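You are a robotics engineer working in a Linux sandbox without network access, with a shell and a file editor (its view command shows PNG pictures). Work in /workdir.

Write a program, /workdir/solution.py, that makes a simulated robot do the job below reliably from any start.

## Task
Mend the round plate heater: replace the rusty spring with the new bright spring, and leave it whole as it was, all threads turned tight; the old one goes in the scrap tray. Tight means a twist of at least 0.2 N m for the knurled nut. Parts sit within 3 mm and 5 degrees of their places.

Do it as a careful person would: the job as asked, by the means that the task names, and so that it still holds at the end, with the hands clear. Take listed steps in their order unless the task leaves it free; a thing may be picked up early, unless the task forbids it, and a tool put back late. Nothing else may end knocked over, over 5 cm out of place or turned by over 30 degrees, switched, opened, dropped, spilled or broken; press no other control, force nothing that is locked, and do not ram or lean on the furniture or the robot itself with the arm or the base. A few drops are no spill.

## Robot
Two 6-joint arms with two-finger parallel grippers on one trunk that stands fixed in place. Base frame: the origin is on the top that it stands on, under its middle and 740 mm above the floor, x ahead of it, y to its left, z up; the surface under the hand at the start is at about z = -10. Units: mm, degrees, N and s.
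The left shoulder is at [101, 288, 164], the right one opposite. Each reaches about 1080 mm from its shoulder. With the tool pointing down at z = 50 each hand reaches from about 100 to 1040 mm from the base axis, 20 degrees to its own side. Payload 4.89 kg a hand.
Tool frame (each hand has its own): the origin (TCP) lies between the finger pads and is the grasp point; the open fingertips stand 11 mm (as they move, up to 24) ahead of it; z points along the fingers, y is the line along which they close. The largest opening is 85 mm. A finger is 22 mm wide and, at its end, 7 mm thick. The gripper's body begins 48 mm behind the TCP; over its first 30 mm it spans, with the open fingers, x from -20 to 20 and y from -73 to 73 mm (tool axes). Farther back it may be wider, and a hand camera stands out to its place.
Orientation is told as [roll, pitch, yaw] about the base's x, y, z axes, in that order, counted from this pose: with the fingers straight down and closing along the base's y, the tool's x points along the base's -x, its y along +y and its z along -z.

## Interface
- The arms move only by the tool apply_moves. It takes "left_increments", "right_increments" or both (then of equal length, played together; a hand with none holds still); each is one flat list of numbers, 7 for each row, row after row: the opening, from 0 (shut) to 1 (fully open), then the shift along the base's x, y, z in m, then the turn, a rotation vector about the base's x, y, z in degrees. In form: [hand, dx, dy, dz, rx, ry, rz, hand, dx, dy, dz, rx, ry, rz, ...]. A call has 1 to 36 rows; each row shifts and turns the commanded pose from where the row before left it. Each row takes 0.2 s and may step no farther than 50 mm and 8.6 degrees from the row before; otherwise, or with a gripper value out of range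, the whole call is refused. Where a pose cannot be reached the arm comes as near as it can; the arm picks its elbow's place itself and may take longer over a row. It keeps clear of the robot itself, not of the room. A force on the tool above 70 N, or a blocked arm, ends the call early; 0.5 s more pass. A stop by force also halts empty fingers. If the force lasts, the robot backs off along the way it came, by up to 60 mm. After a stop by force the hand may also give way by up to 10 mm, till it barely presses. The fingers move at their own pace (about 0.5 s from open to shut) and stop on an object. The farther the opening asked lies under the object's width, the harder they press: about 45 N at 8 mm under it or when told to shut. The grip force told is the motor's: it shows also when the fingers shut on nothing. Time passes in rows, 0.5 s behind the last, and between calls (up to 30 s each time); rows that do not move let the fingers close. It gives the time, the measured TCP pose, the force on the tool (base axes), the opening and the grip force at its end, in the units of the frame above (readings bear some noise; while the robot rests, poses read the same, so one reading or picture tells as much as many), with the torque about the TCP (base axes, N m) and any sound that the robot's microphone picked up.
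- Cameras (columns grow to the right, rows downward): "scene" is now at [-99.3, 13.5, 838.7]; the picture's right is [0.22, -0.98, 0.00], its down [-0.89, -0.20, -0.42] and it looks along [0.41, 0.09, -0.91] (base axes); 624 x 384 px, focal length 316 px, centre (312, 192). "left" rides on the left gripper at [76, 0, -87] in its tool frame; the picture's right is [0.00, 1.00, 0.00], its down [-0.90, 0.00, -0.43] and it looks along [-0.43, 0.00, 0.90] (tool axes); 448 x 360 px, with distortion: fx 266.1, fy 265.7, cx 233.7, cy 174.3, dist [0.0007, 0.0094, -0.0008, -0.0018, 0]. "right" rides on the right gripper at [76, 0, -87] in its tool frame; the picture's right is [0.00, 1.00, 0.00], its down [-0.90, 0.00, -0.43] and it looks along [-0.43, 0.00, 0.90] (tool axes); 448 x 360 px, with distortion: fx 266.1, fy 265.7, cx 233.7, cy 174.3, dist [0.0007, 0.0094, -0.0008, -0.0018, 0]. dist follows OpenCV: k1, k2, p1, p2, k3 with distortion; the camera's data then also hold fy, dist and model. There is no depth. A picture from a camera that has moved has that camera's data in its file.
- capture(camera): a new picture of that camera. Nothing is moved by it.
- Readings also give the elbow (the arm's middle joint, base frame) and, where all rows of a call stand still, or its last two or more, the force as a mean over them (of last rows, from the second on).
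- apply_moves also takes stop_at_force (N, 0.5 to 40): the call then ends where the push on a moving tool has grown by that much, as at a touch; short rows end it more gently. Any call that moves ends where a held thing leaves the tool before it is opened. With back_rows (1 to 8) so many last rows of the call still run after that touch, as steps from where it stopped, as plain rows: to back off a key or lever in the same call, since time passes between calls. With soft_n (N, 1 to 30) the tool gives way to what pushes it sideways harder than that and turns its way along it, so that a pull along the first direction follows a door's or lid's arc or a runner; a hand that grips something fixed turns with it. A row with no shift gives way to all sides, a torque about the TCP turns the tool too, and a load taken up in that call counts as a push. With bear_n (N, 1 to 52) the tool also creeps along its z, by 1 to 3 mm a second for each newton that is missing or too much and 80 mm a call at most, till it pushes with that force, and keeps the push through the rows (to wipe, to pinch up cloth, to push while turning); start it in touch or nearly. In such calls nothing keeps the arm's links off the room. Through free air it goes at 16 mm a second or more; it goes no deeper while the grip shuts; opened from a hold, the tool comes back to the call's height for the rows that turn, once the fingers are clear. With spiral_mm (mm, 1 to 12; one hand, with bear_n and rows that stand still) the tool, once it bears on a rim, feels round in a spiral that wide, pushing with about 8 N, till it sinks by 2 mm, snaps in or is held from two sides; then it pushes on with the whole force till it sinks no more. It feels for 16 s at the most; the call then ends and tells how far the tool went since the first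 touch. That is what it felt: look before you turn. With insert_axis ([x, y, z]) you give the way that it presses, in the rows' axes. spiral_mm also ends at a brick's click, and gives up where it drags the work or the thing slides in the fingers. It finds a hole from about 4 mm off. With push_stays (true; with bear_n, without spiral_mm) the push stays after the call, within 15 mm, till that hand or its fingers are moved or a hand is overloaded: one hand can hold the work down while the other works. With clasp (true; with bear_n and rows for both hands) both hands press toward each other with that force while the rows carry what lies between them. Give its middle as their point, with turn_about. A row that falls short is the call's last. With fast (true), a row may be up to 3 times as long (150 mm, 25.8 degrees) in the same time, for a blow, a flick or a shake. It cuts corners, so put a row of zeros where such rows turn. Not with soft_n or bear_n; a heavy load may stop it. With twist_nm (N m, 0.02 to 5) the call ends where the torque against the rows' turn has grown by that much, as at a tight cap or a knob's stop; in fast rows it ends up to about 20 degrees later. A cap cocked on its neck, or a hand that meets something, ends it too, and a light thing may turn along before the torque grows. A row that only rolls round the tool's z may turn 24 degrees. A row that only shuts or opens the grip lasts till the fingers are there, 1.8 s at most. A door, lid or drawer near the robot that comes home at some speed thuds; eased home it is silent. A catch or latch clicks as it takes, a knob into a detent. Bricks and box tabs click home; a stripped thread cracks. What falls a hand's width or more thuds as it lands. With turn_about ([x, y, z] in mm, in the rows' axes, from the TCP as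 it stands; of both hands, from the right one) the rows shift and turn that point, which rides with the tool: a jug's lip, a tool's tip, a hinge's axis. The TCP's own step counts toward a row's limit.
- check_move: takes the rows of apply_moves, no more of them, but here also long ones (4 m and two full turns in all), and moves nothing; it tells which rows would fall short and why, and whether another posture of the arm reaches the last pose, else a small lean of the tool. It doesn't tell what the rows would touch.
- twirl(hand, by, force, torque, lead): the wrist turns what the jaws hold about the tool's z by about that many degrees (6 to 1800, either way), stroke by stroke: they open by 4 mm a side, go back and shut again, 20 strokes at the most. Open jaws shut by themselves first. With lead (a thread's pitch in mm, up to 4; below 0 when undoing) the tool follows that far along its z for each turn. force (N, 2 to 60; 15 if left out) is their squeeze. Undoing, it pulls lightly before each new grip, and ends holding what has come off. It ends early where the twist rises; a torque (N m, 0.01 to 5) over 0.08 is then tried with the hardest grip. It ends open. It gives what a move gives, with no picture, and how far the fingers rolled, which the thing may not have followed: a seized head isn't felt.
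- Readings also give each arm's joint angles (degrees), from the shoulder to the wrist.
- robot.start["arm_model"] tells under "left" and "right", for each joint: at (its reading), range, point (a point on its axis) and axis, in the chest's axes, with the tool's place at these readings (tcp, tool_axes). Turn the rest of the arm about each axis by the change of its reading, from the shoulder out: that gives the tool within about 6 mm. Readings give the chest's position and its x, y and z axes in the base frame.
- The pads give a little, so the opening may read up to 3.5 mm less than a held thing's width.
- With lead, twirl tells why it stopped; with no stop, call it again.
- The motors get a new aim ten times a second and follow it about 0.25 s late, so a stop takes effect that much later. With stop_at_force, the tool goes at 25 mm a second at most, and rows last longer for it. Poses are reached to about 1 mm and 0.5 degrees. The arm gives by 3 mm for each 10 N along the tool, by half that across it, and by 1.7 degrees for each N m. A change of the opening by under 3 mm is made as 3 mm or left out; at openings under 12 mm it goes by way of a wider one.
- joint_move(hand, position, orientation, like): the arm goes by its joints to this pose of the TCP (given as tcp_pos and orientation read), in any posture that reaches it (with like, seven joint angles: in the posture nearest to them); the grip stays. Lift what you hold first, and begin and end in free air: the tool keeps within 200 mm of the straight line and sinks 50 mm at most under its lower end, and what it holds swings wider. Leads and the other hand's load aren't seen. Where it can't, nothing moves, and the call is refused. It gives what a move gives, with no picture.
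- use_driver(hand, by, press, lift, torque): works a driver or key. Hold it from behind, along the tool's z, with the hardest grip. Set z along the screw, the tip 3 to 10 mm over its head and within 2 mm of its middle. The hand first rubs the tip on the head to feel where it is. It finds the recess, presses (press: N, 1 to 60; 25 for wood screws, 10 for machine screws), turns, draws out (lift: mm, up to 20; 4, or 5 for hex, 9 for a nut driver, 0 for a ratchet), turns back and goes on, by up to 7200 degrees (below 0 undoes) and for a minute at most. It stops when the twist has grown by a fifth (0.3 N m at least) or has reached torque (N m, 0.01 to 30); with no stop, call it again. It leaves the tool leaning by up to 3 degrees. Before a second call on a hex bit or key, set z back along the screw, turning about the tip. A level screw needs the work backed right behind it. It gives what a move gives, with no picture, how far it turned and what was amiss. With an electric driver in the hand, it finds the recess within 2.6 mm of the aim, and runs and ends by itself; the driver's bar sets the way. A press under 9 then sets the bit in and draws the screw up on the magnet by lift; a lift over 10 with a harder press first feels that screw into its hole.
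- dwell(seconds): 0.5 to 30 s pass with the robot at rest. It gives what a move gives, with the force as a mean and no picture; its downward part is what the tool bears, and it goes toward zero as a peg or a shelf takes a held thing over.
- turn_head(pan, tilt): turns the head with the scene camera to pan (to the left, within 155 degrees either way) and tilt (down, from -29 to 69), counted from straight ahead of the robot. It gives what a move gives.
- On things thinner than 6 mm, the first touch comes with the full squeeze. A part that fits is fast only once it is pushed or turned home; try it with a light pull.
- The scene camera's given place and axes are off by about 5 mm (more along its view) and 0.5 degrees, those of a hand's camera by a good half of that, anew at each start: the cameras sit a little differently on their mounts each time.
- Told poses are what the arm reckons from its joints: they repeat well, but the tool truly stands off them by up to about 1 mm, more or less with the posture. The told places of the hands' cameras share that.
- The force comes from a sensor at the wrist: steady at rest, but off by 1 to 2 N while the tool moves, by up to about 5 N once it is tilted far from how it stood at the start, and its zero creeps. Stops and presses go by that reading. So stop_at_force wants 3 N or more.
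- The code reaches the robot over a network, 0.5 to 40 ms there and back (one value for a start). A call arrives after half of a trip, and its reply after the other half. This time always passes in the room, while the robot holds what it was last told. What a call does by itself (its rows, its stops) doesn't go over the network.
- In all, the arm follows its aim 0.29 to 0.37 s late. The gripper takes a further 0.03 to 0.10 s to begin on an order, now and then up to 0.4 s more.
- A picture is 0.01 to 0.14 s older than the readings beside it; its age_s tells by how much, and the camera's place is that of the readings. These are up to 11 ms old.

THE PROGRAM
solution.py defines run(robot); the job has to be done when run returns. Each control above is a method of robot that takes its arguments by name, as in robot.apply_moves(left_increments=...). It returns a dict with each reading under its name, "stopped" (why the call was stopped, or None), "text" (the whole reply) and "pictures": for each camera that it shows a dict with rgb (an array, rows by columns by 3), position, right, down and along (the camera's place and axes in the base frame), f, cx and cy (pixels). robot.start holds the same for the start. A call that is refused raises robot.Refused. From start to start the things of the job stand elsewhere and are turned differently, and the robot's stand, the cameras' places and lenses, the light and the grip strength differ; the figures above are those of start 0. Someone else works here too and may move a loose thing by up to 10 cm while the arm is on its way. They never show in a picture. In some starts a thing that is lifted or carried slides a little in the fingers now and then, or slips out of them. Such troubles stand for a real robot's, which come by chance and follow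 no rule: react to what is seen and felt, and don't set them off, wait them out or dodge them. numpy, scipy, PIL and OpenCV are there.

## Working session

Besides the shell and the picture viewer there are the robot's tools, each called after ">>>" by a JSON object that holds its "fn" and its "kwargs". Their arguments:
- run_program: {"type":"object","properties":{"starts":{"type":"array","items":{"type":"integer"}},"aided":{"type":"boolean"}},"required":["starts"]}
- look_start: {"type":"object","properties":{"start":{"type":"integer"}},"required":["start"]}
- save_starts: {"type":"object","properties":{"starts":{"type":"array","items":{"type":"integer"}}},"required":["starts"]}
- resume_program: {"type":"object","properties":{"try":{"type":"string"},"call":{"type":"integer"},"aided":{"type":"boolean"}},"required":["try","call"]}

Start 0 reads:
time_s: 0.0
left_tcp_pos: [441.1, 397.2, 338.2]
left_orientation: [0.0, 0.0, 0.0]
left_wrist_force: [0.2, 0.1, -0.2]
left_ft_torque: [-0.01, 0.03, 0.0]
left_gripper_width: 85.3
left_gripper_force: 0.1
left_joint angles: [-17.2, -18.5, 0.0, 106.6, 88.1, 90.0, -17.2]
left_elbow: [-65.9, 373.9, 567.0]
right_tcp_pos: [615.3, -98.4, 253.4]
right_orientation: [0.0, 0.0, 0.0]
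right_wrist_force: [0.1, -0.1, 0.0]
right_ft_torque: [0.02, 0.01, 0.0]
right_gripper_width: 85.3
right_gripper_force: 0.1
right_joint angles: [18.0, 19.5, 0.0, 80.7, 100.2, 90.0, 18.0]
right_elbow: [191.9, -369.9, 565.0]
chest position: [-0.1, 0.0, 164.0]
chest axes: [[1.0, -0.0002, 0.0], [0.0002, 1.0, 0.0], [0.0, 0.0, 1.0]]
head pan, tilt: [12.5, 65.1]
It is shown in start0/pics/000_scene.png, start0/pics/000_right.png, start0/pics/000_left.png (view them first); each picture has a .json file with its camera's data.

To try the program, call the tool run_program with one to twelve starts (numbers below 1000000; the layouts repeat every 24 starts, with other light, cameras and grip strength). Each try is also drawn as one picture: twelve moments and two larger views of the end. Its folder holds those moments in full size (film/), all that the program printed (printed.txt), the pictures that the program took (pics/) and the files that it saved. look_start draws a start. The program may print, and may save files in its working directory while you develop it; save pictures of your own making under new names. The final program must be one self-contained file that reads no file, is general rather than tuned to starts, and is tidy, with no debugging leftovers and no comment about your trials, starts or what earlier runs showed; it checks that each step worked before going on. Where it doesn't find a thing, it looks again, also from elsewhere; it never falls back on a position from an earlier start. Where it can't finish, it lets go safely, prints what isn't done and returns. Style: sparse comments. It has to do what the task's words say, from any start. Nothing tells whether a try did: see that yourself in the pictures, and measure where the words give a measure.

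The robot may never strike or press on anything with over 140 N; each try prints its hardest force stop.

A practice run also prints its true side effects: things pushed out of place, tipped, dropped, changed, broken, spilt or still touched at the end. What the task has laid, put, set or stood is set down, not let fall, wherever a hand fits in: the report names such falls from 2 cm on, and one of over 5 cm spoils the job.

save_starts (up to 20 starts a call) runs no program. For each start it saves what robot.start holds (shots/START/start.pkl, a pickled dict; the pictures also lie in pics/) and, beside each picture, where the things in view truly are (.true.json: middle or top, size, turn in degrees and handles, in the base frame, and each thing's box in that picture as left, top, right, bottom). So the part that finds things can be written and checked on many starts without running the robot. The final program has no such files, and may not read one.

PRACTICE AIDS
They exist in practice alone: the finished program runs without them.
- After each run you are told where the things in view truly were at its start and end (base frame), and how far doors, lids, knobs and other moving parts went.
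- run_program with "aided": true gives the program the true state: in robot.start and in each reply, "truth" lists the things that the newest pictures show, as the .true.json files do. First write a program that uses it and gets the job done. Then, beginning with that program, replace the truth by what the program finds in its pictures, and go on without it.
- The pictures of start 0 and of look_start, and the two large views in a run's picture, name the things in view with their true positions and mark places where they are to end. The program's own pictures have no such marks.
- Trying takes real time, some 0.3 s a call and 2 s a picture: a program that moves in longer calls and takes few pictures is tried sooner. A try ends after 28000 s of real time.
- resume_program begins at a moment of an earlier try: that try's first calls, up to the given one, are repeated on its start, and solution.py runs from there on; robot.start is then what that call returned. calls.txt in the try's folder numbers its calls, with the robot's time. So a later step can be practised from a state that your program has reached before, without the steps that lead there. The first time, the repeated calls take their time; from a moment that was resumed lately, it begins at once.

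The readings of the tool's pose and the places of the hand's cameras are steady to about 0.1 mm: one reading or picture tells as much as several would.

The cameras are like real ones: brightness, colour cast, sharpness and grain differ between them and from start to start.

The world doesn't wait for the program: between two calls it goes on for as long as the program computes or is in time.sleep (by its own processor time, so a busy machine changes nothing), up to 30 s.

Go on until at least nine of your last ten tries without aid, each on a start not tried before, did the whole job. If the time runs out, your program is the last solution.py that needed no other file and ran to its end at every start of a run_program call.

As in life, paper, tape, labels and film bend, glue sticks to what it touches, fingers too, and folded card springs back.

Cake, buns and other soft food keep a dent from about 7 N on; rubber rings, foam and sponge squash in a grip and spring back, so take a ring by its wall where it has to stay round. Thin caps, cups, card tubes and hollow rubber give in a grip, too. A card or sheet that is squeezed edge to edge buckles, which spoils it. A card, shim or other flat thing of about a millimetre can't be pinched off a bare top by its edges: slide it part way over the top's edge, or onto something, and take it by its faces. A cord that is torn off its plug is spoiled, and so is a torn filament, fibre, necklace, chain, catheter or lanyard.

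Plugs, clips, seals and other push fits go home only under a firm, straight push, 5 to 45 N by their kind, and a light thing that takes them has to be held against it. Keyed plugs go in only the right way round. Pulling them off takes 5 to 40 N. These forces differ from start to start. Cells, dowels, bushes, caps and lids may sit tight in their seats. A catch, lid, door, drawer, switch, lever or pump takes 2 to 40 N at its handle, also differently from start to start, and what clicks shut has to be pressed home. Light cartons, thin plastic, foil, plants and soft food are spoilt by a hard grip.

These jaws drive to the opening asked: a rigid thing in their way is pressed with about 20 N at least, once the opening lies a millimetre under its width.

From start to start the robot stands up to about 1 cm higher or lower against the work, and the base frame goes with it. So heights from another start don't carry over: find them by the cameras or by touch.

```bash
cd /workdir; ls -laR . | head -50; cat start0/pics/*.json; nproc; python3 -V
```

```text
.:
total 16
drwxr-xr-x  4 agent agent 4096 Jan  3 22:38 .
drwxr-xr-x 22 root  root  4096 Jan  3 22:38 ..
drwxr-xr-x  2 agent agent 4096 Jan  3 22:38 pics
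drwxr-xr-x  3 agent agent 4096 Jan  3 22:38 start0

./pics:
total 8
drwxr-xr-x 2 agent agent 4096 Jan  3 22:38 .
drwxr-xr-x 4 agent agent 4096 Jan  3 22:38 ..

./start0:
total 12
drwxr-xr-x 3 agent agent 4096 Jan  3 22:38 .
drwxr-xr-x 4 agent agent 4096 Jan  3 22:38 ..
drwxr-xr-x 2 agent agent 4096 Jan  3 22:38 pics

./start0/pics:
total 824
drwxr-xr-x 2 agent agent   4096 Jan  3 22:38 .
drwxr-xr-x 3 agent agent   4096 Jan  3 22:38 ..
-rw-r--r-- 1 agent agent    271 Jan  1  1970 000_left.json
-rw-r--r-- 1 agent agent 223536 Jan  1  1970 000_left.png
-rw-r--r-- 1 agent agent    273 Jan  1  1970 000_right.json
-rw-r--r-- 1 agent agent 207132 Jan  1  1970 000_right.png
-rw-r--r-- 1 agent agent    194 Jan  1  1970 000_scene.json
-rw-r--r-- 1 agent agent 388340 Jan  1  1970 000_scene.png
{"position": [364.6, 397.4, 424.7], "right": [0.0002, 1.0, -0.001], "down": [0.9032, 0.0002, 0.4292], "along": [0.4292, -0.0009, -0.9032], "f": 266.1, "cx": 233.7, "cy": 174.3, "fy": 265.7, "dist": [0.0007, 0.0094, -0.0008, -0.0018, 0], "model": "radial", "age_s": 0.039}{"position": [537.6, -97.8, 339.8], "right": [-0.0005, 1.0, -0.0003], "down": [0.9028, 0.0006, 0.4299], "along": [0.4299, -0.0001, -0.9028], "f": 266.1, "cx": 233.7, "cy": 174.3, "fy": 265.7, "dist": [0.0007, 0.0094, -0.0008, -0.0018, 0], "model": "radial", "age_s": 0.021}{"position": [-99.3, 13.5, 838.7], "right": [0.2163, -0.9763, 0.0], "down": [-0.8852, -0.1961, -0.4218], "along": [0.4118, 0.0912, -0.9067], "f": 315.7, "cx": 312.0, "cy": 192.0, "age_s": 0.038}2
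Python 3.13.15
```

View /workdir/start0/pics/000_scene.png

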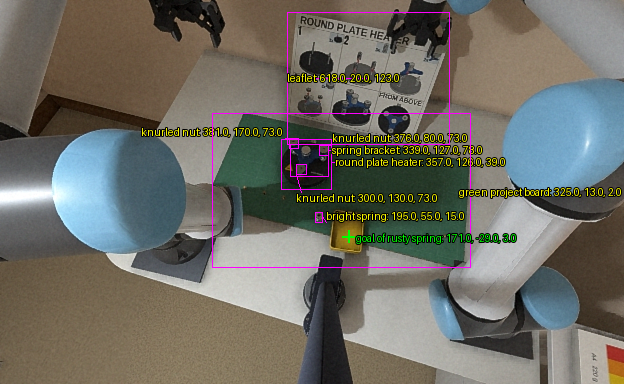

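View /workdir/start0/pics/000_right.png

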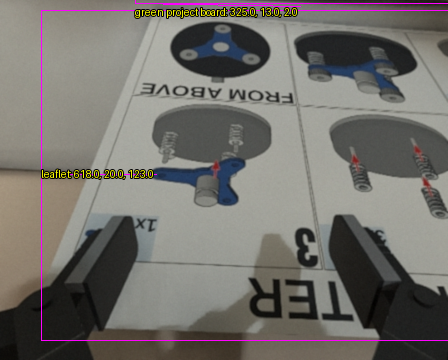

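View /workdir/start0/pics/000_left.png

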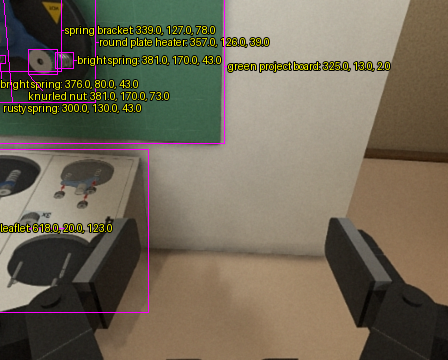

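>>> {"fn": "save_starts", "kwargs": {"starts": [0,1,2,3,4,5,6,7,8,9,10,11]}}

```text
shots/0: start.pkl, pics/000_scene.true.json, pics/000_right.true.json, pics/000_left.true.json
shots/1: start.pkl, pics/000_scene.true.json, pics/000_right.true.json, pics/000_left.true.json
shots/2: start.pkl, pics/000_scene.true.json, pics/000_right.true.json, pics/000_left.true.json
shots/3: start.pkl, pics/000_scene.true.json, pics/000_right.true.json, pics/000_left.true.json
shots/4: start.pkl, pics/000_scene.true.json, pics/000_right.true.json, pics/000_left.true.json
shots/5: start.pkl, pics/000_scene.true.json, pics/000_right.true.json, pics/000_left.true.json
shots/6: start.pkl, pics/000_scene.true.json, pics/000_right.true.json, pics/000_left.true.json
shots/7: start.pkl, pics/000_scene.true.json, pics/000_right.true.json, pics/000_left.true.json
shots/8: start.pkl, pics/000_scene.true.json, pics/000_right.true.json, pics/000_left.true.json
shots/9: start.pkl, pics/000_scene.true.json, pics/000_right.true.json, pics/000_left.true.json
shots/10: start.pkl, pics/000_scene.true.json, pics/000_right.true.json, pics/000_left.true.json
shots/11: start.pkl, pics/000_scene.true.json, pics/000_right.true.json, pics/000_left.true.json
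```

```bash
cd /workdir; find . -type f | head -40; cat shots/0/*.json shots/0/pics/*.true.json; pip list 2>/dev/null; free -g
```

```text
./shots/3/start.pkl
./shots/3/pics/000_scene.png
./shots/3/pics/000_left.json
./shots/3/pics/000_left.png
./shots/3/pics/000_scene.json
./shots/3/pics/000_scene.true.json
./shots/3/pics/000_right.true.json
./shots/3/pics/000_right.png
./shots/3/pics/000_left.true.json
./shots/3/pics/000_right.json
./shots/8/start.pkl
./shots/8/pics/000_scene.png
./shots/8/pics/000_left.json
./shots/8/pics/000_left.png
./shots/8/pics/000_scene.json
./shots/8/pics/000_scene.true.json
./shots/8/pics/000_right.true.json
./shots/8/pics/000_right.png
./shots/8/pics/000_left.true.json
./shots/8/pics/000_right.json
./shots/5/start.pkl
./shots/5/pics/000_scene.png
./shots/5/pics/000_left.json
./shots/5/pics/000_left.png
./shots/5/pics/000_scene.json
./shots/5/pics/000_scene.true.json
./shots/5/pics/000_right.true.json
./shots/5/pics/000_right.png
./shots/5/pics/000_left.true.json
./shots/5/pics/000_right.json
./shots/9/start.pkl
./shots/9/pics/000_scene.png
./shots/9/pics/000_left.json
./shots/9/pics/000_left.png
./shots/9/pics/000_scene.json
./shots/9/pics/000_scene.true.json
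./shots/9/pics/000_right.true.json
./shots/9/pics/000_right.png
./shots/9/pics/000_left.true.json
./shots/9/pics/000_right.json
{"time_s": 0.0, "things": [{"name": "round plate heater", "centre": [357.0, 126.0, 39.0], "size": [150.0, 160.0, 79.0], "yaw": -93.0, "tilt": 0, "foot_top_z": [-1.0, 79.0], "box": [-5, -16, 95, 102]}, {"name": "bright spring", "centre": [195.0, 55.0, 15.0], "size": [19.0, 18.0, 32.0], "yaw": -30.0, "tilt": 0, "foot_top_z": [-1.0, 31.0]}, {"name": "bright spring", "centre": [376.0, 80.0, 43.0], "size": [19.0, 18.0, 32.0], "yaw": -93.0, "tilt": 0, "foot_top_z": [27.0, 59.0], "box": [-3, 55, 5, 63]}, {"name": "bright spring", "centre": [381.0, 170.0, 43.0], "size": [19.0, 18.0, 32.0], "yaw": -93.0, "tilt": 0, "foot_top_z": [27.0, 59.0], "box": [55, 52, 73, 68]}, {"name": "spring bracket", "centre": [339.0, 127.0, 78.0], "size": [113.0, 102.0, 38.0], "yaw": -93.0, "tilt": 0, "foot_top_z": [59.0, 97.0], "box": [-5, -16, 61, 71]}, {"name": "knurled nut", "centre": [300.0, 130.0, 73.0], "size": [26.0, 26.0, 16.0], "yaw": -93.0, "tilt": 0, "foot_top_z": [65.0, 81.0]}, {"name": "knurled nut", "centre": [376.0, 80.0, 73.0], "size": [26.0, 26.0, 16.0], "yaw": -93.0, "tilt": 0, "foot_top_z": [65.0, 81.0]}, {"name": "knurled nut", "centre": [381.0, 170.0, 73.0], "size": [26.0, 26.0, 16.0], "yaw": -93.0, "tilt": 0, "foot_top_z": [65.0, 81.0], "box": [28, 49, 57, 74]}, {"name": "rusty spring", "centre": [300.0, 130.0, 43.0], "size": [19.0, 18.0, 32.0], "yaw": -93.0, "tilt": 0, "foot_top_z": [27.0, 59.0], "box": [3, -16, 22, -3]}, {"name": "scrap tray", "top": [171.0, -29.0, 3.0], "size": [104.0, 79.0], "yaw": -176.0}, {"name": "leaflet", "centre": [618.0, 20.0, 123.0], "size": [420.0, 193.0, 265.0], "yaw": -94.0, "tilt": 0, "foot_top_z": [-10.0, 256.0], "box":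 [-3, 149, 148, 312]}, {"name": "green project board", "centre": [325.0, 13.0, 2.0], "size": [740.0, 340.0, 23.0], "yaw": -92.0, "tilt": 0, "foot_top_z": [-10.0, 13.0], "box": [-5, -16, 224, 143]}]}{"time_s": 0.0, "things": [{"name": "round plate heater", "centre": [357.0, 126.0, 39.0], "size": [150.0, 160.0, 79.0], "yaw": -93.0, "tilt": 0, "foot_top_z": [-1.0, 79.0]}, {"name": "bright spring", "centre": [195.0, 55.0, 15.0], "size": [19.0, 18.0, 32.0], "yaw": -30.0, "tilt": 0, "foot_top_z": [-1.0, 31.0]}, {"name": "bright spring", "centre": [376.0, 80.0, 43.0], "size": [19.0, 18.0, 32.0], "yaw": -93.0, "tilt": 0, "foot_top_z": [27.0, 59.0]}, {"name": "bright spring", "centre": [381.0, 170.0, 43.0], "size": [19.0, 18.0, 32.0], "yaw": -93.0, "tilt": 0, "foot_top_z": [27.0, 59.0]}, {"name": "spring bracket", "centre": [339.0, 127.0, 78.0], "size": [113.0, 102.0, 38.0], "yaw": -93.0, "tilt": 0, "foot_top_z": [59.0, 97.0]}, {"name": "knurled nut", "centre": [300.0, 130.0, 73.0], "size": [26.0, 26.0, 16.0], "yaw": -93.0, "tilt": 0, "foot_top_z": [65.0, 81.0]}, {"name": "knurled nut", "centre": [376.0, 80.0, 73.0], "size": [26.0, 26.0, 16.0], "yaw": -93.0, "tilt": 0, "foot_top_z": [65.0, 81.0]}, {"name": "knurled nut", "centre": [381.0, 170.0, 73.0], "size": [26.0, 26.0, 16.0], "yaw": -93.0, "tilt": 0, "foot_top_z": [65.0, 81.0]}, {"name": "rusty spring", "centre": [300.0, 130.0, 43.0], "size": [19.0, 18.0, 32.0], "yaw": -93.0, "tilt": 0, "foot_top_z": [27.0, 59.0]}, {"name": "scrap tray", "top": [171.0, -29.0, 3.0], "size": [104.0, 79.0], "yaw": -176.0}, {"name": "leaflet", "centre": [618.0, 20.0, 123.0], "size": [420.0, 193.0, 265.0], "yaw": -94.0, "tilt": 0, "foot_top_z": [-10.0, 256.0], "box": [41, 10, 469, 340]}, {"name": "green project board", "centre": [325.0, 13.0, 2.0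], "size": [740.0, 340.0, 23.0], "yaw": -92.0, "tilt": 0, "foot_top_z": [-10.0, 13.0], "box": [135, -15, 470, 3]}]}{"time_s": 0.0, "things": [{"name": "round plate heater", "centre": [357.0, 126.0, 39.0], "size": [150.0, 160.0, 79.0], "yaw": -93.0, "tilt": 0, "foot_top_z": [-1.0, 79.0], "box": [281, 139, 331, 189]}, {"name": "bright spring", "centre": [195.0, 55.0, 15.0], "size": [19.0, 18.0, 32.0], "yaw": -30.0, "tilt": 0, "foot_top_z": [-1.0, 31.0], "box": [315, 212, 322, 222]}, {"name": "bright spring", "centre": [376.0, 80.0, 43.0], "size": [19.0, 18.0, 32.0], "yaw": -93.0, "tilt": 0, "foot_top_z": [27.0, 59.0]}, {"name": "bright spring", "centre": [381.0, 170.0, 43.0], "size": [19.0, 18.0, 32.0], "yaw": -93.0, "tilt": 0, "foot_top_z": [27.0, 59.0]}, {"name": "spring bracket", "centre": [339.0, 127.0, 78.0], "size": [113.0, 102.0, 38.0], "yaw": -93.0, "tilt": 0, "foot_top_z": [59.0, 97.0], "box": [290, 144, 328, 176]}, {"name": "knurled nut", "centre": [300.0, 130.0, 73.0], "size": [26.0, 26.0, 16.0], "yaw": -93.0, "tilt": 0, "foot_top_z": [65.0, 81.0], "box": [296, 164, 306, 174]}, {"name": "knurled nut", "centre": [376.0, 80.0, 73.0], "size": [26.0, 26.0, 16.0], "yaw": -93.0, "tilt": 0, "foot_top_z": [65.0, 81.0], "box": [319, 145, 328, 155]}, {"name": "knurled nut", "centre": [381.0, 170.0, 73.0], "size": [26.0, 26.0, 16.0], "yaw": -93.0, "tilt": 0, "foot_top_z": [65.0, 81.0], "box": [289, 138, 298, 148]}, {"name": "rusty spring", "centre": [300.0, 130.0, 43.0], "size": [19.0, 18.0, 32.0], "yaw": -93.0, "tilt": 0, "foot_top_z": [27.0, 59.0]}, {"name": "scrap tray", "top": [171.0, -29.0, 3.0], "size": [104.0, 79.0], "yaw": -176.0}, {"name": "leaflet", "centre": [618.0, 20.0, 123.0], "size": [420.0, 193.0, 265.0], "yaw": -94.0, "tilt": 0, "foot_top_z": [-10.0, 256.0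], "box": [287, 12, 449, 144]}, {"name": "green project board", "centre": [325.0, 13.0, 2.0], "size": [740.0, 340.0, 23.0], "yaw": -92.0, "tilt": 0, "foot_top_z": [-10.0, 13.0], "box": [212, 113, 470, 267]}]}               total        used        free      shared  buff/cache   available
Mem:               3           0           3           0           0           3
Swap:              0           0           0cat: 'shots/0/*.json': No such file or directory
```

>>> {"fn": "save_starts", "kwargs": {"starts": [12,13,14,15,16,17,18,19,20,21,22,23]}}

```text
shots/12: start.pkl, pics/000_scene.true.json, pics/000_right.true.json, pics/000_left.true.json
shots/13: start.pkl, pics/000_scene.true.json, pics/000_right.true.json, pics/000_left.true.json
shots/14: start.pkl, pics/000_scene.true.json, pics/000_right.true.json, pics/000_left.true.json
start 15: the simulator could not run this start; take another
shots/16: start.pkl, pics/000_scene.true.json, pics/000_right.true.json, pics/000_left.true.json
shots/17: start.pkl, pics/000_scene.true.json, pics/000_right.true.json, pics/000_left.true.json
shots/18: start.pkl, pics/000_scene.true.json, pics/000_right.true.json, pics/000_left.true.json
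shots/19: start.pkl, pics/000_scene.true.json, pics/000_right.true.json, pics/000_left.true.json
shots/20: start.pkl, pics/000_scene.true.json, pics/000_right.true.json, pics/000_left.true.json
shots/21: start.pkl, pics/000_scene.true.json, pics/000_right.true.json, pics/000_left.true.json
shots/22: start.pkl, pics/000_scene.true.json, pics/000_right.true.json, pics/000_left.true.json
shots/23: start.pkl, pics/000_scene.true.json, pics/000_right.true.json, pics/000_left.true.json
```

```bash
cd /workdir; cat > show.py <<'E'
import pickle,json,sys,numpy as np
from PIL import Image
d=pickle.load(open('shots/0/start.pkl','rb'))
for k,v in d.items():
    if k=='pictures':
        for c,p in v.items(): print(c,{a:(b if a!='rgb' else b.shape) for a,b in p.items()})
    else: print(k,repr(v))
for s in range(24):
    d=pickle.load(open(f'shots/{s}/start.pkl','rb'))
    t=json.load(open(f'shots/{s}/pics/000_scene.true.json'))
    print('---',s,d['left_tcp_pos'],d['right_tcp_pos'],d['pictures']['scene']['position'],d['pictures']['scene']['f'],d['pictures']['left']['f'],d['pictures']['left']['rgb'].shape, d['head pan, tilt'] if 'head pan, tilt' in d else '')
    for o in t['things']:
        print('   ',o['name'],o.get('centre',o.get('top')),o['size'],o['yaw'],o.get('foot_top_z'))
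E
python3 show.py
```

```text
stopped None
text 'time_s: 0.0\nleft_tcp_pos: [441.1, 397.2, 338.2]\nleft_orientation: [0.0, 0.0, 0.0]\nleft_wrist_force: [0.2, 0.1, -0.2]\nleft_ft_torque: [-0.01, 0.03, 0.0]\nleft_gripper_width: 85.3\nleft_gripper_force: 0.1\nleft_joint angles: [-17.2, -18.5, 0.0, 106.6, 88.1, 90.0, -17.2]\nleft_elbow: [-65.9, 373.9, 567.0]\nright_tcp_pos: [615.3, -98.4, 253.4]\nright_orientation: [0.0, 0.0, 0.0]\nright_wrist_force: [0.1, -0.1, 0.0]\nright_ft_torque: [0.02, 0.01, 0.0]\nright_gripper_width: 85.3\nright_gripper_force: 0.1\nright_joint angles: [18.0, 19.5, 0.0, 80.7, 100.2, 90.0, 18.0]\nright_elbow: [191.9, -369.9, 565.0]\nchest position: [-0.1, 0.0, 164.0]\nchest axes: [[1.0, -0.0002, 0.0], [0.0002, 1.0, 0.0], [0.0, 0.0, 1.0]]\nhead pan, tilt: [12.5, 65.1]'
time_s 0.0
left_tcp_pos [441.1, 397.2, 338.2]
left_orientation [0.0, 0.0, 0.0]
left_wrist_force [0.2, 0.1, -0.2]
left_ft_torque [-0.01, 0.03, 0.0]
left_gripper_width 85.3
left_gripper_force 0.1
left_joint angles [-17.2, -18.5, 0.0, 106.6, 88.1, 90.0, -17.2]
left_elbow [-65.9, 373.9, 567.0]
right_tcp_pos [615.3, -98.4, 253.4]
right_orientation [0.0, 0.0, 0.0]
right_wrist_force [0.1, -0.1, 0.0]
right_ft_torque [0.02, 0.01, 0.0]
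right_gripper_width 85.3
right_gripper_force 0.1
right_joint angles [18.0, 19.5, 0.0, 80.7, 100.2, 90.0, 18.0]
right_elbow [191.9, -369.9, 565.0]
chest position [-0.1, 0.0, 164.0]
chest axes [[1.0, -0.0002, 0.0], [0.0002, 1.0, 0.0], [0.0, 0.0, 1.0]]
head pan, tilt [12.5, 65.1]
scene {'position': array([-99.3,  13.5, 838.7]), 'right': array([ 0.2163, -0.9763,  0.    ]), 'down': array([-0.8852, -0.1961, -0.4218]), 'along': array([ 0.4118,  0.0912, -0.9067]), 'f': 315.7, 'cx': 312.0, 'cy': 192.0, 'age_s': 0.038, 'rgb': (384, 624, 3)}
right {'position': array([537.6, -97.8, 339.8]), 'right': array([-5.e-04,  1.e+00, -3.e-04]), 'down': array([9.028e-01, 6.000e-04, 4.299e-01]), 'along': array([ 4.299e-01, -1.000e-04, -9.028e-01]), 'f': 266.1, 'cx': 233.7, 'cy': 174.3, 'fy': 265.7, 'dist': array([ 0.0007,  0.0094, -0.0008, -0.0018,  0.    ]), 'model': 'radial', 'age_s': 0.021, 'rgb': (360, 448, 3)}
left {'position': array([364.6, 397.4, 424.7]), 'right': array([ 2.e-04,  1.e+00, -1.e-03]), 'down': array([9.032e-01, 2.000e-04, 4.292e-01]), 'along': array([ 4.292e-01, -9.000e-04, -9.032e-01]), 'f': 266.1, 'cx': 233.7, 'cy': 174.3, 'fy': 265.7, 'dist': array([ 0.0007,  0.0094, -0.0008, -0.0018,  0.    ]), 'model': 'radial', 'age_s': 0.039, 'rgb': (360, 448, 3)}
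arm_model {'left': {'at': [-17.19, -18.46, 0.01, 106.57, 88.1, 89.97, -17.2], 'range': [[-170.0, 170.0], [-95.0, 112.0], [0.0, 0.0], [2.0, 164.0], [-66.0, 273.0], [-170.0, 170.0], [-175.0, 175.0]], 'point': [[60.0, 420.0, 0.0], [100.8, 288.2, 0.0], [100.8, 288.2, 0.0], [-66.5, 373.6, 403.2], [307.8, 489.3, 416.1], [345.4, 368.0, 416.1], [440.9, 397.5, 316.0]], 'axis': [[0.0, 0.0, -1.0], [-0.2955, 0.9553, 0.0], [0.0, 0.0, 0.0], [-0.2955, 0.9553, 0.0], [0.2955, -0.9553, 0.0], [0.9553, 0.2955, -0.0004], [0.0002, 0.0006, 1.0]], 'slides': [False, False, False, False, False, False, False], 'tcp': [440.8, 397.4, 174.0], 'tool_axes': [[-1.0, 0.0001, 0.0002], [0.0001, 1.0, -0.0006], [-0.0002, -0.0006, -1.0]]}, 'right': {'at': [18.03, 19.47, 0.0, 80.71, 100.24, 90.0, 18.02], 'range': [[-170.0, 170.0], [-95.0, 112.0], [0.0, 0.0], [2.0, 164.0], [-66.0, 273.0], [-170.0, 170.0], [-175.0, 175.0]], 'point': [[60.0, -420.0, 0.0], [17.3, -288.8, 0.0], [17.3, -288.8, 0.0], [192.6, -369.5, 400.7], [559.4, -250.0, 331.4], [520.1, -129.3, 331.4], [615.3, -98.3, 231.5]], 'axis': [[0.0, 0.0, 1.0], [-0.3096, 0.9509, 0.0], [0.0, 0.0, 0.0], [-0.3096, 0.9509, 0.0], [0.3096, -0.9509, 0.0], [-0.9509, -0.3096, -0.0009], [0.0008, 0.0003, -1.0]], 'slides': [False, False, False, False, False, False, False], 'tcp': [615.4, -98.2, 89.4], 'tool_axes': [[-1.0, -0.0003, -0.0008], [-0.0003, 1.0, 0.0003], [0.0008, 0.0003, -1.0]]}}
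--- 0 [441.1, 397.2, 338.2] [615.3, -98.4, 253.4] [-99.3  13.5 838.7] 315.7 266.1 (360, 448, 3) [12.5, 65.1]
    round plate heater [357.0, 126.0, 39.0] [150.0, 160.0, 79.0] -93.0 [-1.0, 79.0]
    bright spring [195.0, 55.0, 15.0] [19.0, 18.0, 32.0] -30.0 [-1.0, 31.0]
    bright spring [376.0, 80.0, 43.0] [19.0, 18.0, 32.0] -93.0 [27.0, 59.0]
    bright spring [381.0, 170.0, 43.0] [19.0, 18.0, 32.0] -93.0 [27.0, 59.0]
    spring bracket [339.0, 127.0, 78.0] [113.0, 102.0, 38.0] -93.0 [59.0, 97.0]
    knurled nut [300.0, 130.0, 73.0] [26.0, 26.0, 16.0] -93.0 [65.0, 81.0]
    knurled nut [376.0, 80.0, 73.0] [26.0, 26.0, 16.0] -93.0 [65.0, 81.0]
    knurled nut [381.0, 170.0, 73.0] [26.0, 26.0, 16.0] -93.0 [65.0, 81.0]
    rusty spring [300.0, 130.0, 43.0] [19.0, 18.0, 32.0] -93.0 [27.0, 59.0]
    scrap tray [171.0, -29.0, 3.0] [104.0, 79.0] -176.0 None
    leaflet [618.0, 20.0, 123.0] [420.0, 193.0, 265.0] -94.0 [-10.0, 256.0]
    green project board [325.0, 13.0, 2.0] [740.0, 340.0, 23.0] -92.0 [-10.0, 13.0]
--- 1 [673.7, 405.2, 285.1] [536.0, -168.0, 342.9] [-98.1  31.8 845.6] 280.7 266.1 (360, 448, 3) [27.1, 59.0]
    round plate heater [332.0, 71.0, 42.0] [150.0, 160.0, 79.0] -117.0 [3.0, 82.0]
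    bright spring [117.0, 67.0, 10.0] [19.0, 18.0, 32.0] 18.0 [-6.0, 26.0]
    spring bracket [316.0, 80.0, 81.0] [113.0, 102.0, 38.0] -117.0 [62.0, 100.0]
    knurled nut [281.0, 98.0, 76.0] [26.0, 26.0, 16.0] -117.0 [68.0, 84.0]
    knurled nut [330.0, 22.0, 76.0] [26.0, 26.0, 16.0] -117.0 [68.0, 84.0]
    knurled nut [371.0, 102.0, 76.0] [26.0, 26.0, 16.0] -117.0 [68.0, 84.0]
    scrap tray [270.0, -117.0, 7.0] [104.0, 79.0] -90.0 None
    leaflet [652.0, 15.0, 126.0] [420.0, 193.0, 265.0] -90.0 [-6.0, 259.0]
    scrap tray [270.0, -117.0, 15.0] [110.0, 85.0, 25.0] -90.0 [3.0, 28.0]
--- 2 [577.0, 258.3, 314.0] [523.9, -200.2, 345.8] [-95.   -1.2 841.2] 252.3 266.1 (360, 448, 3) [-1.1, 62.8]
    round plate heater [387.0, 27.0, 39.0] [150.0, 160.0, 79.0] -137.0 [0.0, 79.0]
    bright spring [166.0, 36.0, 7.0] [19.0, 18.0, 32.0] -133.0 [-9.0, 23.0]
    bright spring [434.0, 43.0, 44.0] [19.0, 18.0, 32.0] -137.0 [28.0, 60.0]
    spring bracket [375.0, 41.0, 79.0] [113.0, 102.0, 38.0] -137.0 [60.0, 98.0]
    knurled nut [348.0, 69.0, 74.0] [26.0, 26.0, 16.0] -137.0 [66.0, 82.0]
    knurled nut [369.0, -19.0, 74.0] [26.0, 26.0, 16.0] -137.0 [66.0, 82.0]
    knurled nut [434.0, 43.0, 74.0] [26.0, 26.0, 16.0] -137.0 [66.0, 82.0]
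    scrap tray [248.0, -150.0, 4.0] [104.0, 79.0] -30.0 None
    leaflet [602.0, -155.0, 123.0] [420.0, 193.0, 265.0] -104.0 [-9.0, 256.0]
    green project board [337.0, -29.0, 2.0] [740.0, 340.0, 23.0] -104.0 [-9.0, 14.0]
    scrap tray [248.0, -150.0, 12.0] [110.0, 85.0, 25.0] -30.0 [0.0, 25.0]
--- 3 [611.3, 401.4, 357.6] [532.6, -176.6, 337.4] [-100.    36.9  846.6] 280.1 266.1 (360, 448, 3) [31.6, 58.3]
    round plate heater [381.0, 79.0, 43.0] [150.0, 160.0, 79.0] -103.0 [4.0, 83.0]
    bright spring [259.0, 85.0, 20.0] [19.0, 18.0, 32.0] 151.0 [4.0, 36.0]
    bright spring [391.0, 30.0, 47.0] [19.0, 18.0, 32.0] -103.0 [31.0, 63.0]
    bright spring [411.0, 118.0, 47.0] [19.0, 18.0, 32.0] -103.0 [31.0, 63.0]
    spring bracket [363.0, 83.0, 82.0] [113.0, 102.0, 38.0] -103.0 [63.0, 101.0]
    knurled nut [325.0, 92.0, 77.0] [26.0, 26.0, 16.0] -103.0 [69.0, 85.0]
    knurled nut [391.0, 30.0, 77.0] [26.0, 26.0, 16.0] -103.0 [69.0, 85.0]
    knurled nut [411.0, 118.0, 77.0] [26.0, 26.0, 16.0] -103.0 [69.0, 85.0]
    scrap tray [279.0, -65.0, 8.0] [104.0, 79.0] 11.0 None
    leaflet [649.0, -3.0, 127.0] [420.0, 193.0, 265.0] -95.0 [-5.0, 260.0]
    scrap tray [279.0, -65.0, 16.0] [110.0, 85.0, 25.0] 11.0 [4.0, 29.0]
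    green project board [355.0, 35.0, 6.0] [740.0, 340.0, 23.0] -97.0 [-5.0, 18.0]
--- 4 [544.7, 134.6, 297.5] [556.7, -356.0, 295.2] [-9.480e+01 -3.000e-01  8.414e+02] 308.1 266.1 (360, 448, 3) [-0.3, 62.7]
    round plate heater [318.0, -34.0, 41.0] [150.0, 160.0, 79.0] -51.0 [1.0, 80.0]
    bright spring [149.0, 49.0, 17.0] [19.0, 18.0, 32.0] -65.0 [1.0, 33.0]
    spring bracket [304.0, -45.0, 80.0] [113.0, 102.0, 38.0] -51.0 [61.0, 99.0]
    knurled nut [274.0, -69.0, 75.0] [26.0, 26.0, 16.0] -51.0 [67.0, 83.0]
    knurled nut [363.0, -56.0, 75.0] [26.0, 26.0, 16.0] -51.0 [67.0, 83.0]
    knurled nut [306.0, 15.0, 75.0] [26.0, 26.0, 16.0] -51.0 [67.0, 83.0]
    scrap tray [122.0, -108.0, 5.0] [104.0, 79.0] 113.0 None
    leaflet [578.0, -21.0, 125.0] [420.0, 193.0, 265.0] -79.0 [-8.0, 257.0]
    green project board [280.0, -35.0, 3.0] [740.0, 340.0, 23.0] -80.0 [-8.0, 15.0]
--- 5 [536.9, 165.4, 324.5] [515.9, -220.0, 286.0] [-92.8   6.8 843.7] 231.9 266.1 (360, 448, 3) [5.8, 60.7]
    round plate heater [265.0, 12.0, 40.0] [150.0, 160.0, 79.0] -105.0 [0.0, 80.0]
    bright spring [176.0, 168.0, 16.0] [19.0, 18.0, 32.0] -146.0 [0.0, 32.0]
    spring bracket [248.0, 17.0, 79.0] [113.0, 102.0, 38.0] -105.0 [60.0, 98.0]
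    knurled nut [210.0, 27.0, 74.0] [26.0, 26.0, 16.0] -105.0 [66.0, 82.0]
    knurled nut [273.0, -37.0, 74.0] [26.0, 26.0, 16.0] -105.0 [66.0, 82.0]
    knurled nut [297.0, 50.0, 74.0] [26.0, 26.0, 16.0] -105.0 [66.0, 82.0]
    scrap tray [190.0, -153.0, 4.0] [104.0, 79.0] -92.0 None
    leaflet [574.0, 27.0, 124.0] [420.0, 193.0, 265.0] -92.0 [-9.0, 257.0]
    green project board [295.0, 34.0, 3.0] [740.0, 340.0, 23.0] -92.0 [-9.0, 14.0]
    scrap tray [190.0, -153.0, 13.0] [110.0, 85.0, 25.0] -92.0 [0.0, 25.0]
--- 6 [506.1, 243.0, 275.2] [553.5, -228.7, 288.7] [-94.    5.4 842.4] 308.2 266.1 (360, 448, 3) [4.7, 61.8]
    round plate heater [257.0, 46.0, 48.0] [150.0, 160.0, 79.0] -113.0 [8.0, 88.0]
    bright spring [98.0, -14.0, 24.0] [19.0, 18.0, 32.0] -32.0 [8.0, 40.0]
    spring bracket [240.0, 53.0, 87.0] [113.0, 102.0, 38.0] -113.0 [68.0, 106.0]
    knurled nut [204.0, 68.0, 82.0] [26.0, 26.0, 16.0] -113.0 [74.0, 90.0]
    knurled nut [258.0, -4.0, 82.0] [26.0, 26.0, 16.0] -113.0 [74.0, 90.0]
    knurled nut [294.0, 79.0, 82.0] [26.0, 26.0, 16.0] -113.0 [74.0, 90.0]
    scrap tray [138.0, -157.0, 12.0] [104.0, 79.0] -98.0 None
    leaflet [560.0, -3.0, 132.0] [420.0, 193.0, 265.0] -100.0 [-1.0, 265.0]
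    green project board [264.0, 17.0, 11.0] [740.0, 340.0, 23.0] -98.0 [-1.0, 22.0]
--- 7 [508.2, 236.5, 308.7] [519.7, -212.0, 264.1] [-93.3   9.7 843.5] 288.0 266.1 (360, 448, 3) [8.3, 60.8]
    round plate heater [378.0, 75.0, 49.0] [150.0, 160.0, 79.0] -88.0 [9.0, 88.0]
    bright spring [258.0, 128.0, 25.0] [19.0, 18.0, 32.0] 72.0 [9.0, 41.0]
    bright spring [401.0, 31.0, 53.0] [19.0, 18.0, 32.0] -88.0 [37.0, 69.0]
    bright spring [398.0, 121.0, 53.0] [19.0, 18.0, 32.0] -88.0 [37.0, 69.0]
    spring bracket [360.0, 74.0, 88.0] [113.0, 102.0, 38.0] -88.0 [69.0, 107.0]
    knurled nut [321.0, 73.0, 83.0] [26.0, 26.0, 16.0] -88.0 [75.0, 91.0]
    knurled nut [401.0, 31.0, 83.0] [26.0, 26.0, 16.0] -88.0 [75.0, 91.0]
    knurled nut [398.0, 121.0, 83.0] [26.0, 26.0, 16.0] -88.0 [75.0, 91.0]
    scrap tray [251.0, -128.0, 13.0] [104.0, 79.0] -93.0 None
    leaflet [646.0, 37.0, 132.0] [420.0, 193.0, 265.0] -92.0 [0.0, 265.0]
    scrap tray [251.0, -128.0, 21.0] [110.0, 85.0, 25.0] -93.0 [9.0, 34.0]
    green project board [360.0, 57.0, 11.0] [740.0, 340.0, 23.0] -93.0 [0.0, 23.0]
--- 8 [493.8, 266.5, 333.6] [543.6, -136.7, 328.2] [-100.4  -32.1  843.7] 264.9 266.1 (360, 448, 3) [-28.4, 60.6]
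    round plate heater [293.0, 84.0, 47.0] [150.0, 160.0, 79.0] -101.0 [7.0, 87.0]
    bright spring [244.0, -13.0, 23.0] [19.0, 18.0, 32.0] -5.0 [7.0, 39.0]
    spring bracket [275.0, 87.0, 86.0] [113.0, 102.0, 38.0] -101.0 [67.0, 105.0]
    knurled nut [237.0, 95.0, 81.0] [26.0, 26.0, 16.0] -101.0 [73.0, 89.0]
    knurled nut [305.0, 35.0, 81.0] [26.0, 26.0, 16.0] -101.0 [73.0, 89.0]
    knurled nut [322.0, 124.0, 81.0] [26.0, 26.0, 16.0] -101.0 [73.0, 89.0]
    scrap tray [179.0, -131.0, 11.0] [104.0, 79.0] -104.0 None
    leaflet [633.0, -18.0, 131.0] [420.0, 193.0, 265.0] -99.0 [-2.0, 264.0]
    green project board [321.0, 31.0, 10.0] [740.0, 340.0, 23.0] -104.0 [-2.0, 21.0]
--- 9 [507.4, 237.8, 320.4] [518.8, -212.4, 332.8] [-111.3   30.1  834.8] 285.1 266.1 (360, 448, 3) [31.7, 68.8]
    round plate heater [319.0, 58.0, 45.0] [150.0, 160.0, 79.0] -139.0 [6.0, 85.0]
    bright spring [81.0, 222.0, 13.0] [19.0, 18.0, 32.0] -4.0 [-3.0, 29.0]
    bright spring [367.0, 72.0, 49.0] [19.0, 18.0, 32.0] -139.0 [33.0, 65.0]
    spring bracket [307.0, 72.0, 84.0] [113.0, 102.0, 38.0] -139.0 [65.0, 103.0]
    knurled nut [282.0, 101.0, 79.0] [26.0, 26.0, 16.0] -139.0 [71.0, 87.0]
    knurled nut [299.0, 12.0, 79.0] [26.0, 26.0, 16.0] -139.0 [71.0, 87.0]
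    knurled nut [367.0, 72.0, 79.0] [26.0, 26.0, 16.0] -139.0 [71.0, 87.0]
    scrap tray [189.0, -107.0, 10.0] [104.0, 79.0] -104.0 None
    leaflet [604.0, -16.0, 129.0] [420.0, 193.0, 265.0] -104.0 [-3.0, 262.0]
    green project board [333.0, 53.0, 8.0] [740.0, 340.0, 23.0] -104.0 [-3.0, 20.0]
--- 10 [531.9, 179.3, 315.4] [566.7, -198.2, 261.4] [-99.7 -15.  838.7] 318.5 266.1 (360, 448, 3) [-13.9, 65.1]
    round plate heater [289.0, 42.0, 48.0] [150.0, 160.0, 79.0] -72.0 [9.0, 88.0]
    bright spring [170.0, 154.0, 25.0] [19.0, 18.0, 32.0] 35.0 [9.0, 41.0]
    spring bracket [272.0, 36.0, 88.0] [113.0, 102.0, 38.0] -72.0 [69.0, 107.0]
    knurled nut [235.0, 24.0, 83.0] [26.0, 26.0, 16.0] -72.0 [75.0, 91.0]
    knurled nut [323.0, 5.0, 83.0] [26.0, 26.0, 16.0] -72.0 [75.0, 91.0]
    knurled nut [295.0, 91.0, 83.0] [26.0, 26.0, 16.0] -72.0 [75.0, 91.0]
    scrap tray [162.0, -122.0, 13.0] [104.0, 79.0] -101.0 None
    leaflet [586.0, 10.0, 132.0] [420.0, 193.0, 265.0] -99.0 [0.0, 265.0]
    green project board [296.0, 46.0, 11.0] [740.0, 340.0, 23.0] -101.0 [0.0, 23.0]
--- 11 [632.5, 485.2, 338.6] [555.6, -78.3, 335.9] [-99.2   5.6 837.8] 295.8 266.1 (360, 448, 3) [5.2, 65.9]
    round plate heater [348.0, 88.0, 40.0] [150.0, 160.0, 79.0] -128.0 [0.0, 79.0]
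    bright spring [143.0, 177.0, 0.0] [19.0, 18.0, 32.0] -104.0 [-12.0, 12.0]
    spring bracket [333.0, 99.0, 79.0] [113.0, 102.0, 38.0] -128.0 [60.0, 98.0]
    knurled nut [303.0, 123.0, 74.0] [26.0, 26.0, 16.0] -128.0 [66.0, 82.0]
    knurled nut [337.0, 39.0, 74.0] [26.0, 26.0, 16.0] -128.0 [66.0, 82.0]
    knurled nut [392.0, 111.0, 74.0] [26.0, 26.0, 16.0] -128.0 [66.0, 82.0]
    scrap tray [111.0, 95.0, 0.0] [104.0, 79.0] -106.0 None
    leaflet [602.0, 26.0, 123.0] [420.0, 193.0, 265.0] -102.0 [-9.0, 256.0]
    green project board [318.0, 70.0, 2.0] [740.0, 340.0, 23.0] -103.0 [-9.0, 14.0]
--- 12 [527.3, 191.8, 255.4] [558.5, -295.5, 336.3] [-96.5 -35.4 849.1] 234.6 266.1 (360, 448, 3) [-29.2, 56.2]
    round plate heater [395.0, 5.0, 43.0] [150.0, 160.0, 79.0] -45.0 [4.0, 83.0]
    bright spring [152.0, -22.0, 4.0] [19.0, 18.0, 32.0] 80.0 [-8.0, 15.0]
    bright spring [442.0, -12.0, 48.0] [19.0, 18.0, 32.0] -45.0 [32.0, 64.0]
    spring bracket [382.0, -8.0, 83.0] [113.0, 102.0, 38.0] -45.0 [64.0, 102.0]
    knurled nut [355.0, -36.0, 78.0] [26.0, 26.0, 16.0] -45.0 [70.0, 86.0]
    knurled nut [442.0, -12.0, 78.0] [26.0, 26.0, 16.0] -45.0 [70.0, 86.0]
    knurled nut [378.0, 51.0, 78.0] [26.0, 26.0, 16.0] -45.0 [70.0, 86.0]
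    scrap tray [220.0, -186.0, 8.0] [104.0, 79.0] -98.0 None
    leaflet [636.0, -43.0, 127.0] [420.0, 193.0, 265.0] -97.0 [-5.0, 260.0]
    green project board [345.0, -12.0, 6.0] [740.0, 340.0, 23.0] -98.0 [-5.0, 18.0]
--- 13 [486.4, 279.0, 320.7] [566.0, -203.6, 303.4] [-102.4   -9.8  835.8] 303.3 266.1 (360, 448, 3) [-9.6, 67.9]
    round plate heater [301.0, 41.0, 41.0] [150.0, 160.0, 79.0] -106.0 [1.0, 80.0]
    bright spring [117.0, 87.0, 17.0] [19.0, 18.0, 32.0] -128.0 [1.0, 33.0]
    spring bracket [284.0, 46.0, 80.0] [113.0, 102.0, 38.0] -106.0 [61.0, 99.0]
    knurled nut [247.0, 57.0, 75.0] [26.0, 26.0, 16.0] -106.0 [67.0, 83.0]
    knurled nut [309.0, -8.0, 75.0] [26.0, 26.0, 16.0] -106.0 [67.0, 83.0]
    knurled nut [334.0, 78.0, 75.0] [26.0, 26.0, 16.0] -106.0 [67.0, 83.0]
    scrap tray [132.0, -59.0, 5.0] [104.0, 79.0] 88.0 None
    leaflet [565.0, -34.0, 124.0] [420.0, 193.0, 265.0] -94.0 [-8.0, 257.0]
--- 14 [594.6, 393.0, 275.6] [540.0, -151.3, 335.3] [-97.    8.7 840. ] 278.4 266.1 (360, 448, 3) [7.8, 63.9]
    round plate heater [363.0, 90.0, 41.0] [150.0, 160.0, 79.0] -65.0 [1.0, 81.0]
    bright spring [128.0, 133.0, 8.0] [19.0, 18.0, 32.0] -76.0 [-8.0, 24.0]
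    bright spring [401.0, 58.0, 45.0] [19.0, 18.0, 32.0] -65.0 [29.0, 61.0]
    spring bracket [346.0, 83.0, 80.0] [113.0, 102.0, 38.0] -65.0 [61.0, 99.0]
    knurled nut [311.0, 66.0, 75.0] [26.0, 26.0, 16.0] -65.0 [67.0, 83.0]
    knurled nut [401.0, 58.0, 75.0] [26.0, 26.0, 16.0] -65.0 [67.0, 83.0]
    knurled nut [363.0, 140.0, 75.0] [26.0, 26.0, 16.0] -65.0 [67.0, 83.0]
    scrap tray [190.0, -118.0, 5.0] [104.0, 79.0] -99.0 None
    leaflet [603.0, 39.0, 125.0] [420.0, 193.0, 265.0] -99.0 [-8.0, 258.0]Traceback (most recent call last):
  File "/workdir/show.py", line 9, in <module>
    d=pickle.load(open(f'shots/{s}/start.pkl','rb'))
                  ~~~~^^^^^^^^^^^^^^^^^^^^^^^^^^^^^
FileNotFoundError: [Errno 2] No such file or directory: 'shots/15/start.pkl'
```

```bash
cd /workdir; cat > show.py <<'E'
import pickle,json,sys,numpy as np,os
from PIL import Image
ims=[]
for s in range(24):
    if s==15: continue
    d=pickle.load(open(f'shots/{s}/start.pkl','rb'))
    t=json.load(open(f'shots/{s}/pics/000_scene.true.json'))
    ims.append(d['pictures']['scene']['rgb'])
    if s<15: continue
    print('---',s,d['left_tcp_pos'],d['right_tcp_pos'],d['pictures']['scene']['f'], d['head pan, tilt'])
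    for o in t['things']:
        if o['name'] not in('knurled nut','spring bracket'): print('   ',o['name'],o.get('centre',o.get('top')),o['size'],o['yaw'],o.get('tilt'),o.get('foot_top_z'))
ims.append(ims[0]*0)
for k in range(4):
    a=ims[k*6:k*6+6]
    Image.fromarray(np.vstack([np.hstack(a[i*2:i*2+2]) for i in range(3)])).save(f'pics/m{k}.png')
for s in (11,12):
    t=json.load(open(f'shots/{s}/pics/000_scene.true.json'))
    print([o for o in t['things'] if 'spring' in o['name'] or 'tray' in o['name']])
E
python3 show.py; python3 -c "import cv2,scipy;print(cv2.__version__,scipy.__version__)"; python3 -c "import mujoco"; python3 -c "import torch"; python3 -c "import sklearn"; python3 -c "import matplotlib"; which gcc
```

```text
--- 16 [598.6, 353.2, 337.7] [554.0, -88.8, 251.5] 292.2 [17.7, 67.2]
    round plate heater [325.0, 79.0, 39.0] [150.0, 160.0, 79.0] -102.0 0 [-1.0, 79.0]
    bright spring [180.0, 109.0, 15.0] [19.0, 18.0, 32.0] -135.0 0 [-1.0, 31.0]
    scrap tray [164.0, -46.0, 3.0] [104.0, 79.0] -47.0 None None
    leaflet [620.0, -3.0, 123.0] [420.0, 193.0, 265.0] -98.0 0 [-10.0, 256.0]
    green project board [312.0, 37.0, 2.0] [740.0, 340.0, 23.0] -102.0 0 [-10.0, 13.0]
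--- 17 [524.7, 199.2, 321.1] [607.6, -257.2, 306.9] 317.0 [-12.1, 66.4]
    round plate heater [292.0, 25.0, 46.0] [150.0, 160.0, 79.0] -111.0 0 [7.0, 86.0]
    bright spring [132.0, -21.0, 23.0] [19.0, 18.0, 32.0] -11.0 0 [7.0, 39.0]
    scrap tray [130.0, -178.0, 11.0] [104.0, 79.0] -22.0 None None
    leaflet [582.0, -65.0, 130.0] [420.0, 193.0, 265.0] -78.0 0 [-2.0, 263.0]
--- 18 [581.1, 175.6, 307.7] [501.6, -251.7, 349.2] 296.7 [6.4, 66.4]
    round plate heater [352.0, 2.0, 48.0] [150.0, 160.0, 79.0] -80.0 0 [8.0, 88.0]
    bright spring [234.0, 56.0, 24.0] [19.0, 18.0, 32.0] -1.0 0 [8.0, 40.0]
    bright spring [380.0, -39.0, 52.0] [19.0, 18.0, 32.0] -80.0 0 [36.0, 68.0]
    bright spring [364.0, 50.0, 52.0] [19.0, 18.0, 32.0] -80.0 0 [36.0, 68.0]
    scrap tray [112.0, -25.0, 11.0] [104.0, 79.0] 67.0 None None
    leaflet [583.0, -63.0, 132.0] [420.0, 193.0, 265.0] -103.0 0 [-1.0, 265.0]
    green project board [307.0, 11.0, 11.0] [740.0, 340.0, 23.0] -103.0 0 [-1.0, 22.0]
--- 19 [471.8, -47.0, 254.5] [463.1, -632.5, 294.2] 258.9 [-57.8, 68.8]
    round plate heater [-197.0, -99.0, 48.0] [150.0, 160.0, 79.0] 78.0 0 [8.0, 87.0]
    bright spring [-56.0, -179.0, 15.0] [19.0, 18.0, 32.0] 27.0 0 [-1.0, 31.0]
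--- 20 [510.3, 303.6, 314.3] [542.4, -143.1, 326.4] 239.2 [4.5, 62.7]
    round plate heater [380.0, 77.0, 40.0] [150.0, 160.0, 79.0] -114.0 0 [0.0, 80.0]
    bright spring [181.0, 27.0, 0.0] [19.0, 18.0, 32.0] 85.0 90 [-13.0, 13.0]
    bright spring [418.0, 109.0, 44.0] [19.0, 18.0, 32.0] -114.0 0 [28.0, 60.0]
    scrap tray [256.0, -117.0, 4.0] [104.0, 79.0] -96.0 None None
    leaflet [661.0, 22.0, 124.0] [420.0, 193.0, 265.0] -97.0 0 [-9.0, 256.0]
    green project board [377.0, 61.0, 3.0] [740.0, 340.0, 23.0] -96.0 0 [-9.0, 14.0]
    scrap tray [256.0, -117.0, 13.0] [110.0, 85.0, 25.0] -96.0 0 [0.0, 25.0]
--- 21 [502.5, 343.0, 360.0] [549.9, -111.7, 294.0] 229.5 [-13.9, 60.6]
    round plate heater [418.0, 118.0, 45.0] [150.0, 160.0, 79.0] -123.0 0 [5.0, 85.0]
    bright spring [258.0, 193.0, 21.0] [19.0, 18.0, 32.0] 171.0 0 [5.0, 37.0]
    bright spring [461.0, 144.0, 49.0] [19.0, 18.0, 32.0] -123.0 0 [33.0, 65.0]
    rusty spring [371.0, 149.0, 49.0] [19.0, 18.0, 32.0] -123.0 0 [33.0, 65.0]
    scrap tray [181.0, 61.0, 9.0] [104.0, 79.0] 115.0 None None
    leaflet [635.0, -14.0, 129.0] [420.0, 193.0, 265.0] -98.0 0 [-4.0, 262.0]
    green project board [361.0, 68.0, 8.0] [740.0, 340.0, 23.0] -99.0 0 [-4.0, 19.0]
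--- 22 [639.9, 462.8, 272.8] [553.2, -92.0, 341.7] 308.0 [9.9, 64.7]
    round plate heater [345.0, 60.0, 48.0] [150.0, 160.0, 79.0] -80.0 0 [8.0, 87.0]
    bright spring [123.0, -15.0, 24.0] [19.0, 18.0, 32.0] 113.0 0 [8.0, 40.0]
    scrap tray [144.0, 157.0, 12.0] [104.0, 79.0] -118.0 None None
    leaflet [560.0, -57.0, 132.0] [420.0, 193.0, 265.0] -100.0 0 [-1.0, 264.0]
    green project board [281.0, 16.0, 10.0] [740.0, 340.0, 23.0] -101.0 0 [-1.0, 22.0]
--- 23 [616.5, 223.7, 300.7] [509.1, -236.8, 323.5] 292.0 [-14.6, 62.9]
    round plate heater [364.0, 42.0, 42.0] [150.0, 160.0, 79.0] -103.0 0 [2.0, 81.0]
    bright spring [202.0, 67.0, 18.0] [19.0, 18.0, 32.0] 4.0 0 [2.0, 34.0]
    bright spring [374.0, -6.0, 46.0] [19.0, 18.0, 32.0] -103.0 0 [30.0, 62.0]
    scrap tray [165.0, -85.0, 6.0] [104.0, 79.0] 122.0 None None
    leaflet [626.0, -8.0, 125.0] [420.0, 193.0, 265.0] -96.0 0 [-7.0, 258.0]
    green project board [325.0, -2.0, 4.0] [740.0, 340.0, 23.0] -97.0 0 [-7.0, 16.0]
[{'name': 'bright spring', 'centre': [143.0, 177.0, 0.0], 'size': [19.0, 18.0, 32.0], 'yaw': -104.0, 'tilt': 90, 'foot_top_z': [-12.0, 12.0], 'box': [256, 221, 266, 234]}, {'name': 'spring bracket', 'centre': [333.0, 99.0, 79.0], 'size': [113.0, 102.0, 38.0], 'yaw': -128.0, 'tilt': 0, 'foot_top_z': [60.0, 98.0], 'box': [281, 146, 318, 175]}, {'name': 'scrap tray', 'top': [111.0, 95.0, 0.0], 'size': [104.0, 79.0], 'yaw': -106.0}]
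[{'name': 'bright spring', 'centre': [152.0, -22.0, 4.0], 'size': [19.0, 18.0, 32.0], 'yaw': 80.0, 'tilt': 90, 'foot_top_z': [-8.0, 15.0], 'box': [270, 271, 277, 283]}, {'name': 'bright spring', 'centre': [442.0, -12.0, 48.0], 'size': [19.0, 18.0, 32.0], 'yaw': -45.0, 'tilt': 0, 'foot_top_z': [32.0, 64.0]}, {'name': 'spring bracket', 'centre': [382.0, -8.0, 83.0], 'size': [113.0, 102.0, 38.0], 'yaw': -45.0, 'tilt': 0, 'foot_top_z': [64.0, 102.0], 'box': [226, 205, 256, 230]}, {'name': 'scrap tray', 'top': [220.0, -186.0, 8.0], 'size': [104.0, 79.0], 'yaw': -98.0}]
4.12.0 1.16.1Traceback (most recent call last):
  File "<string>", line 1, in <module>
    import torch
ModuleNotFoundError: No module named 'torch'
Traceback (most recent call last):
  File "<string>", line 1, in <module>
    import sklearn
ModuleNotFoundError: No module named 'sklearn'
Traceback (most recent call last):
  File "<string>", line 1, in <module>
    import matplotlib
ModuleNotFoundError: No module named 'matplotlib'
which: no gcc in (/usr/local/sbin:/usr/local/bin:/usr/sbin:/usr/bin:/sbin:/bin)
```

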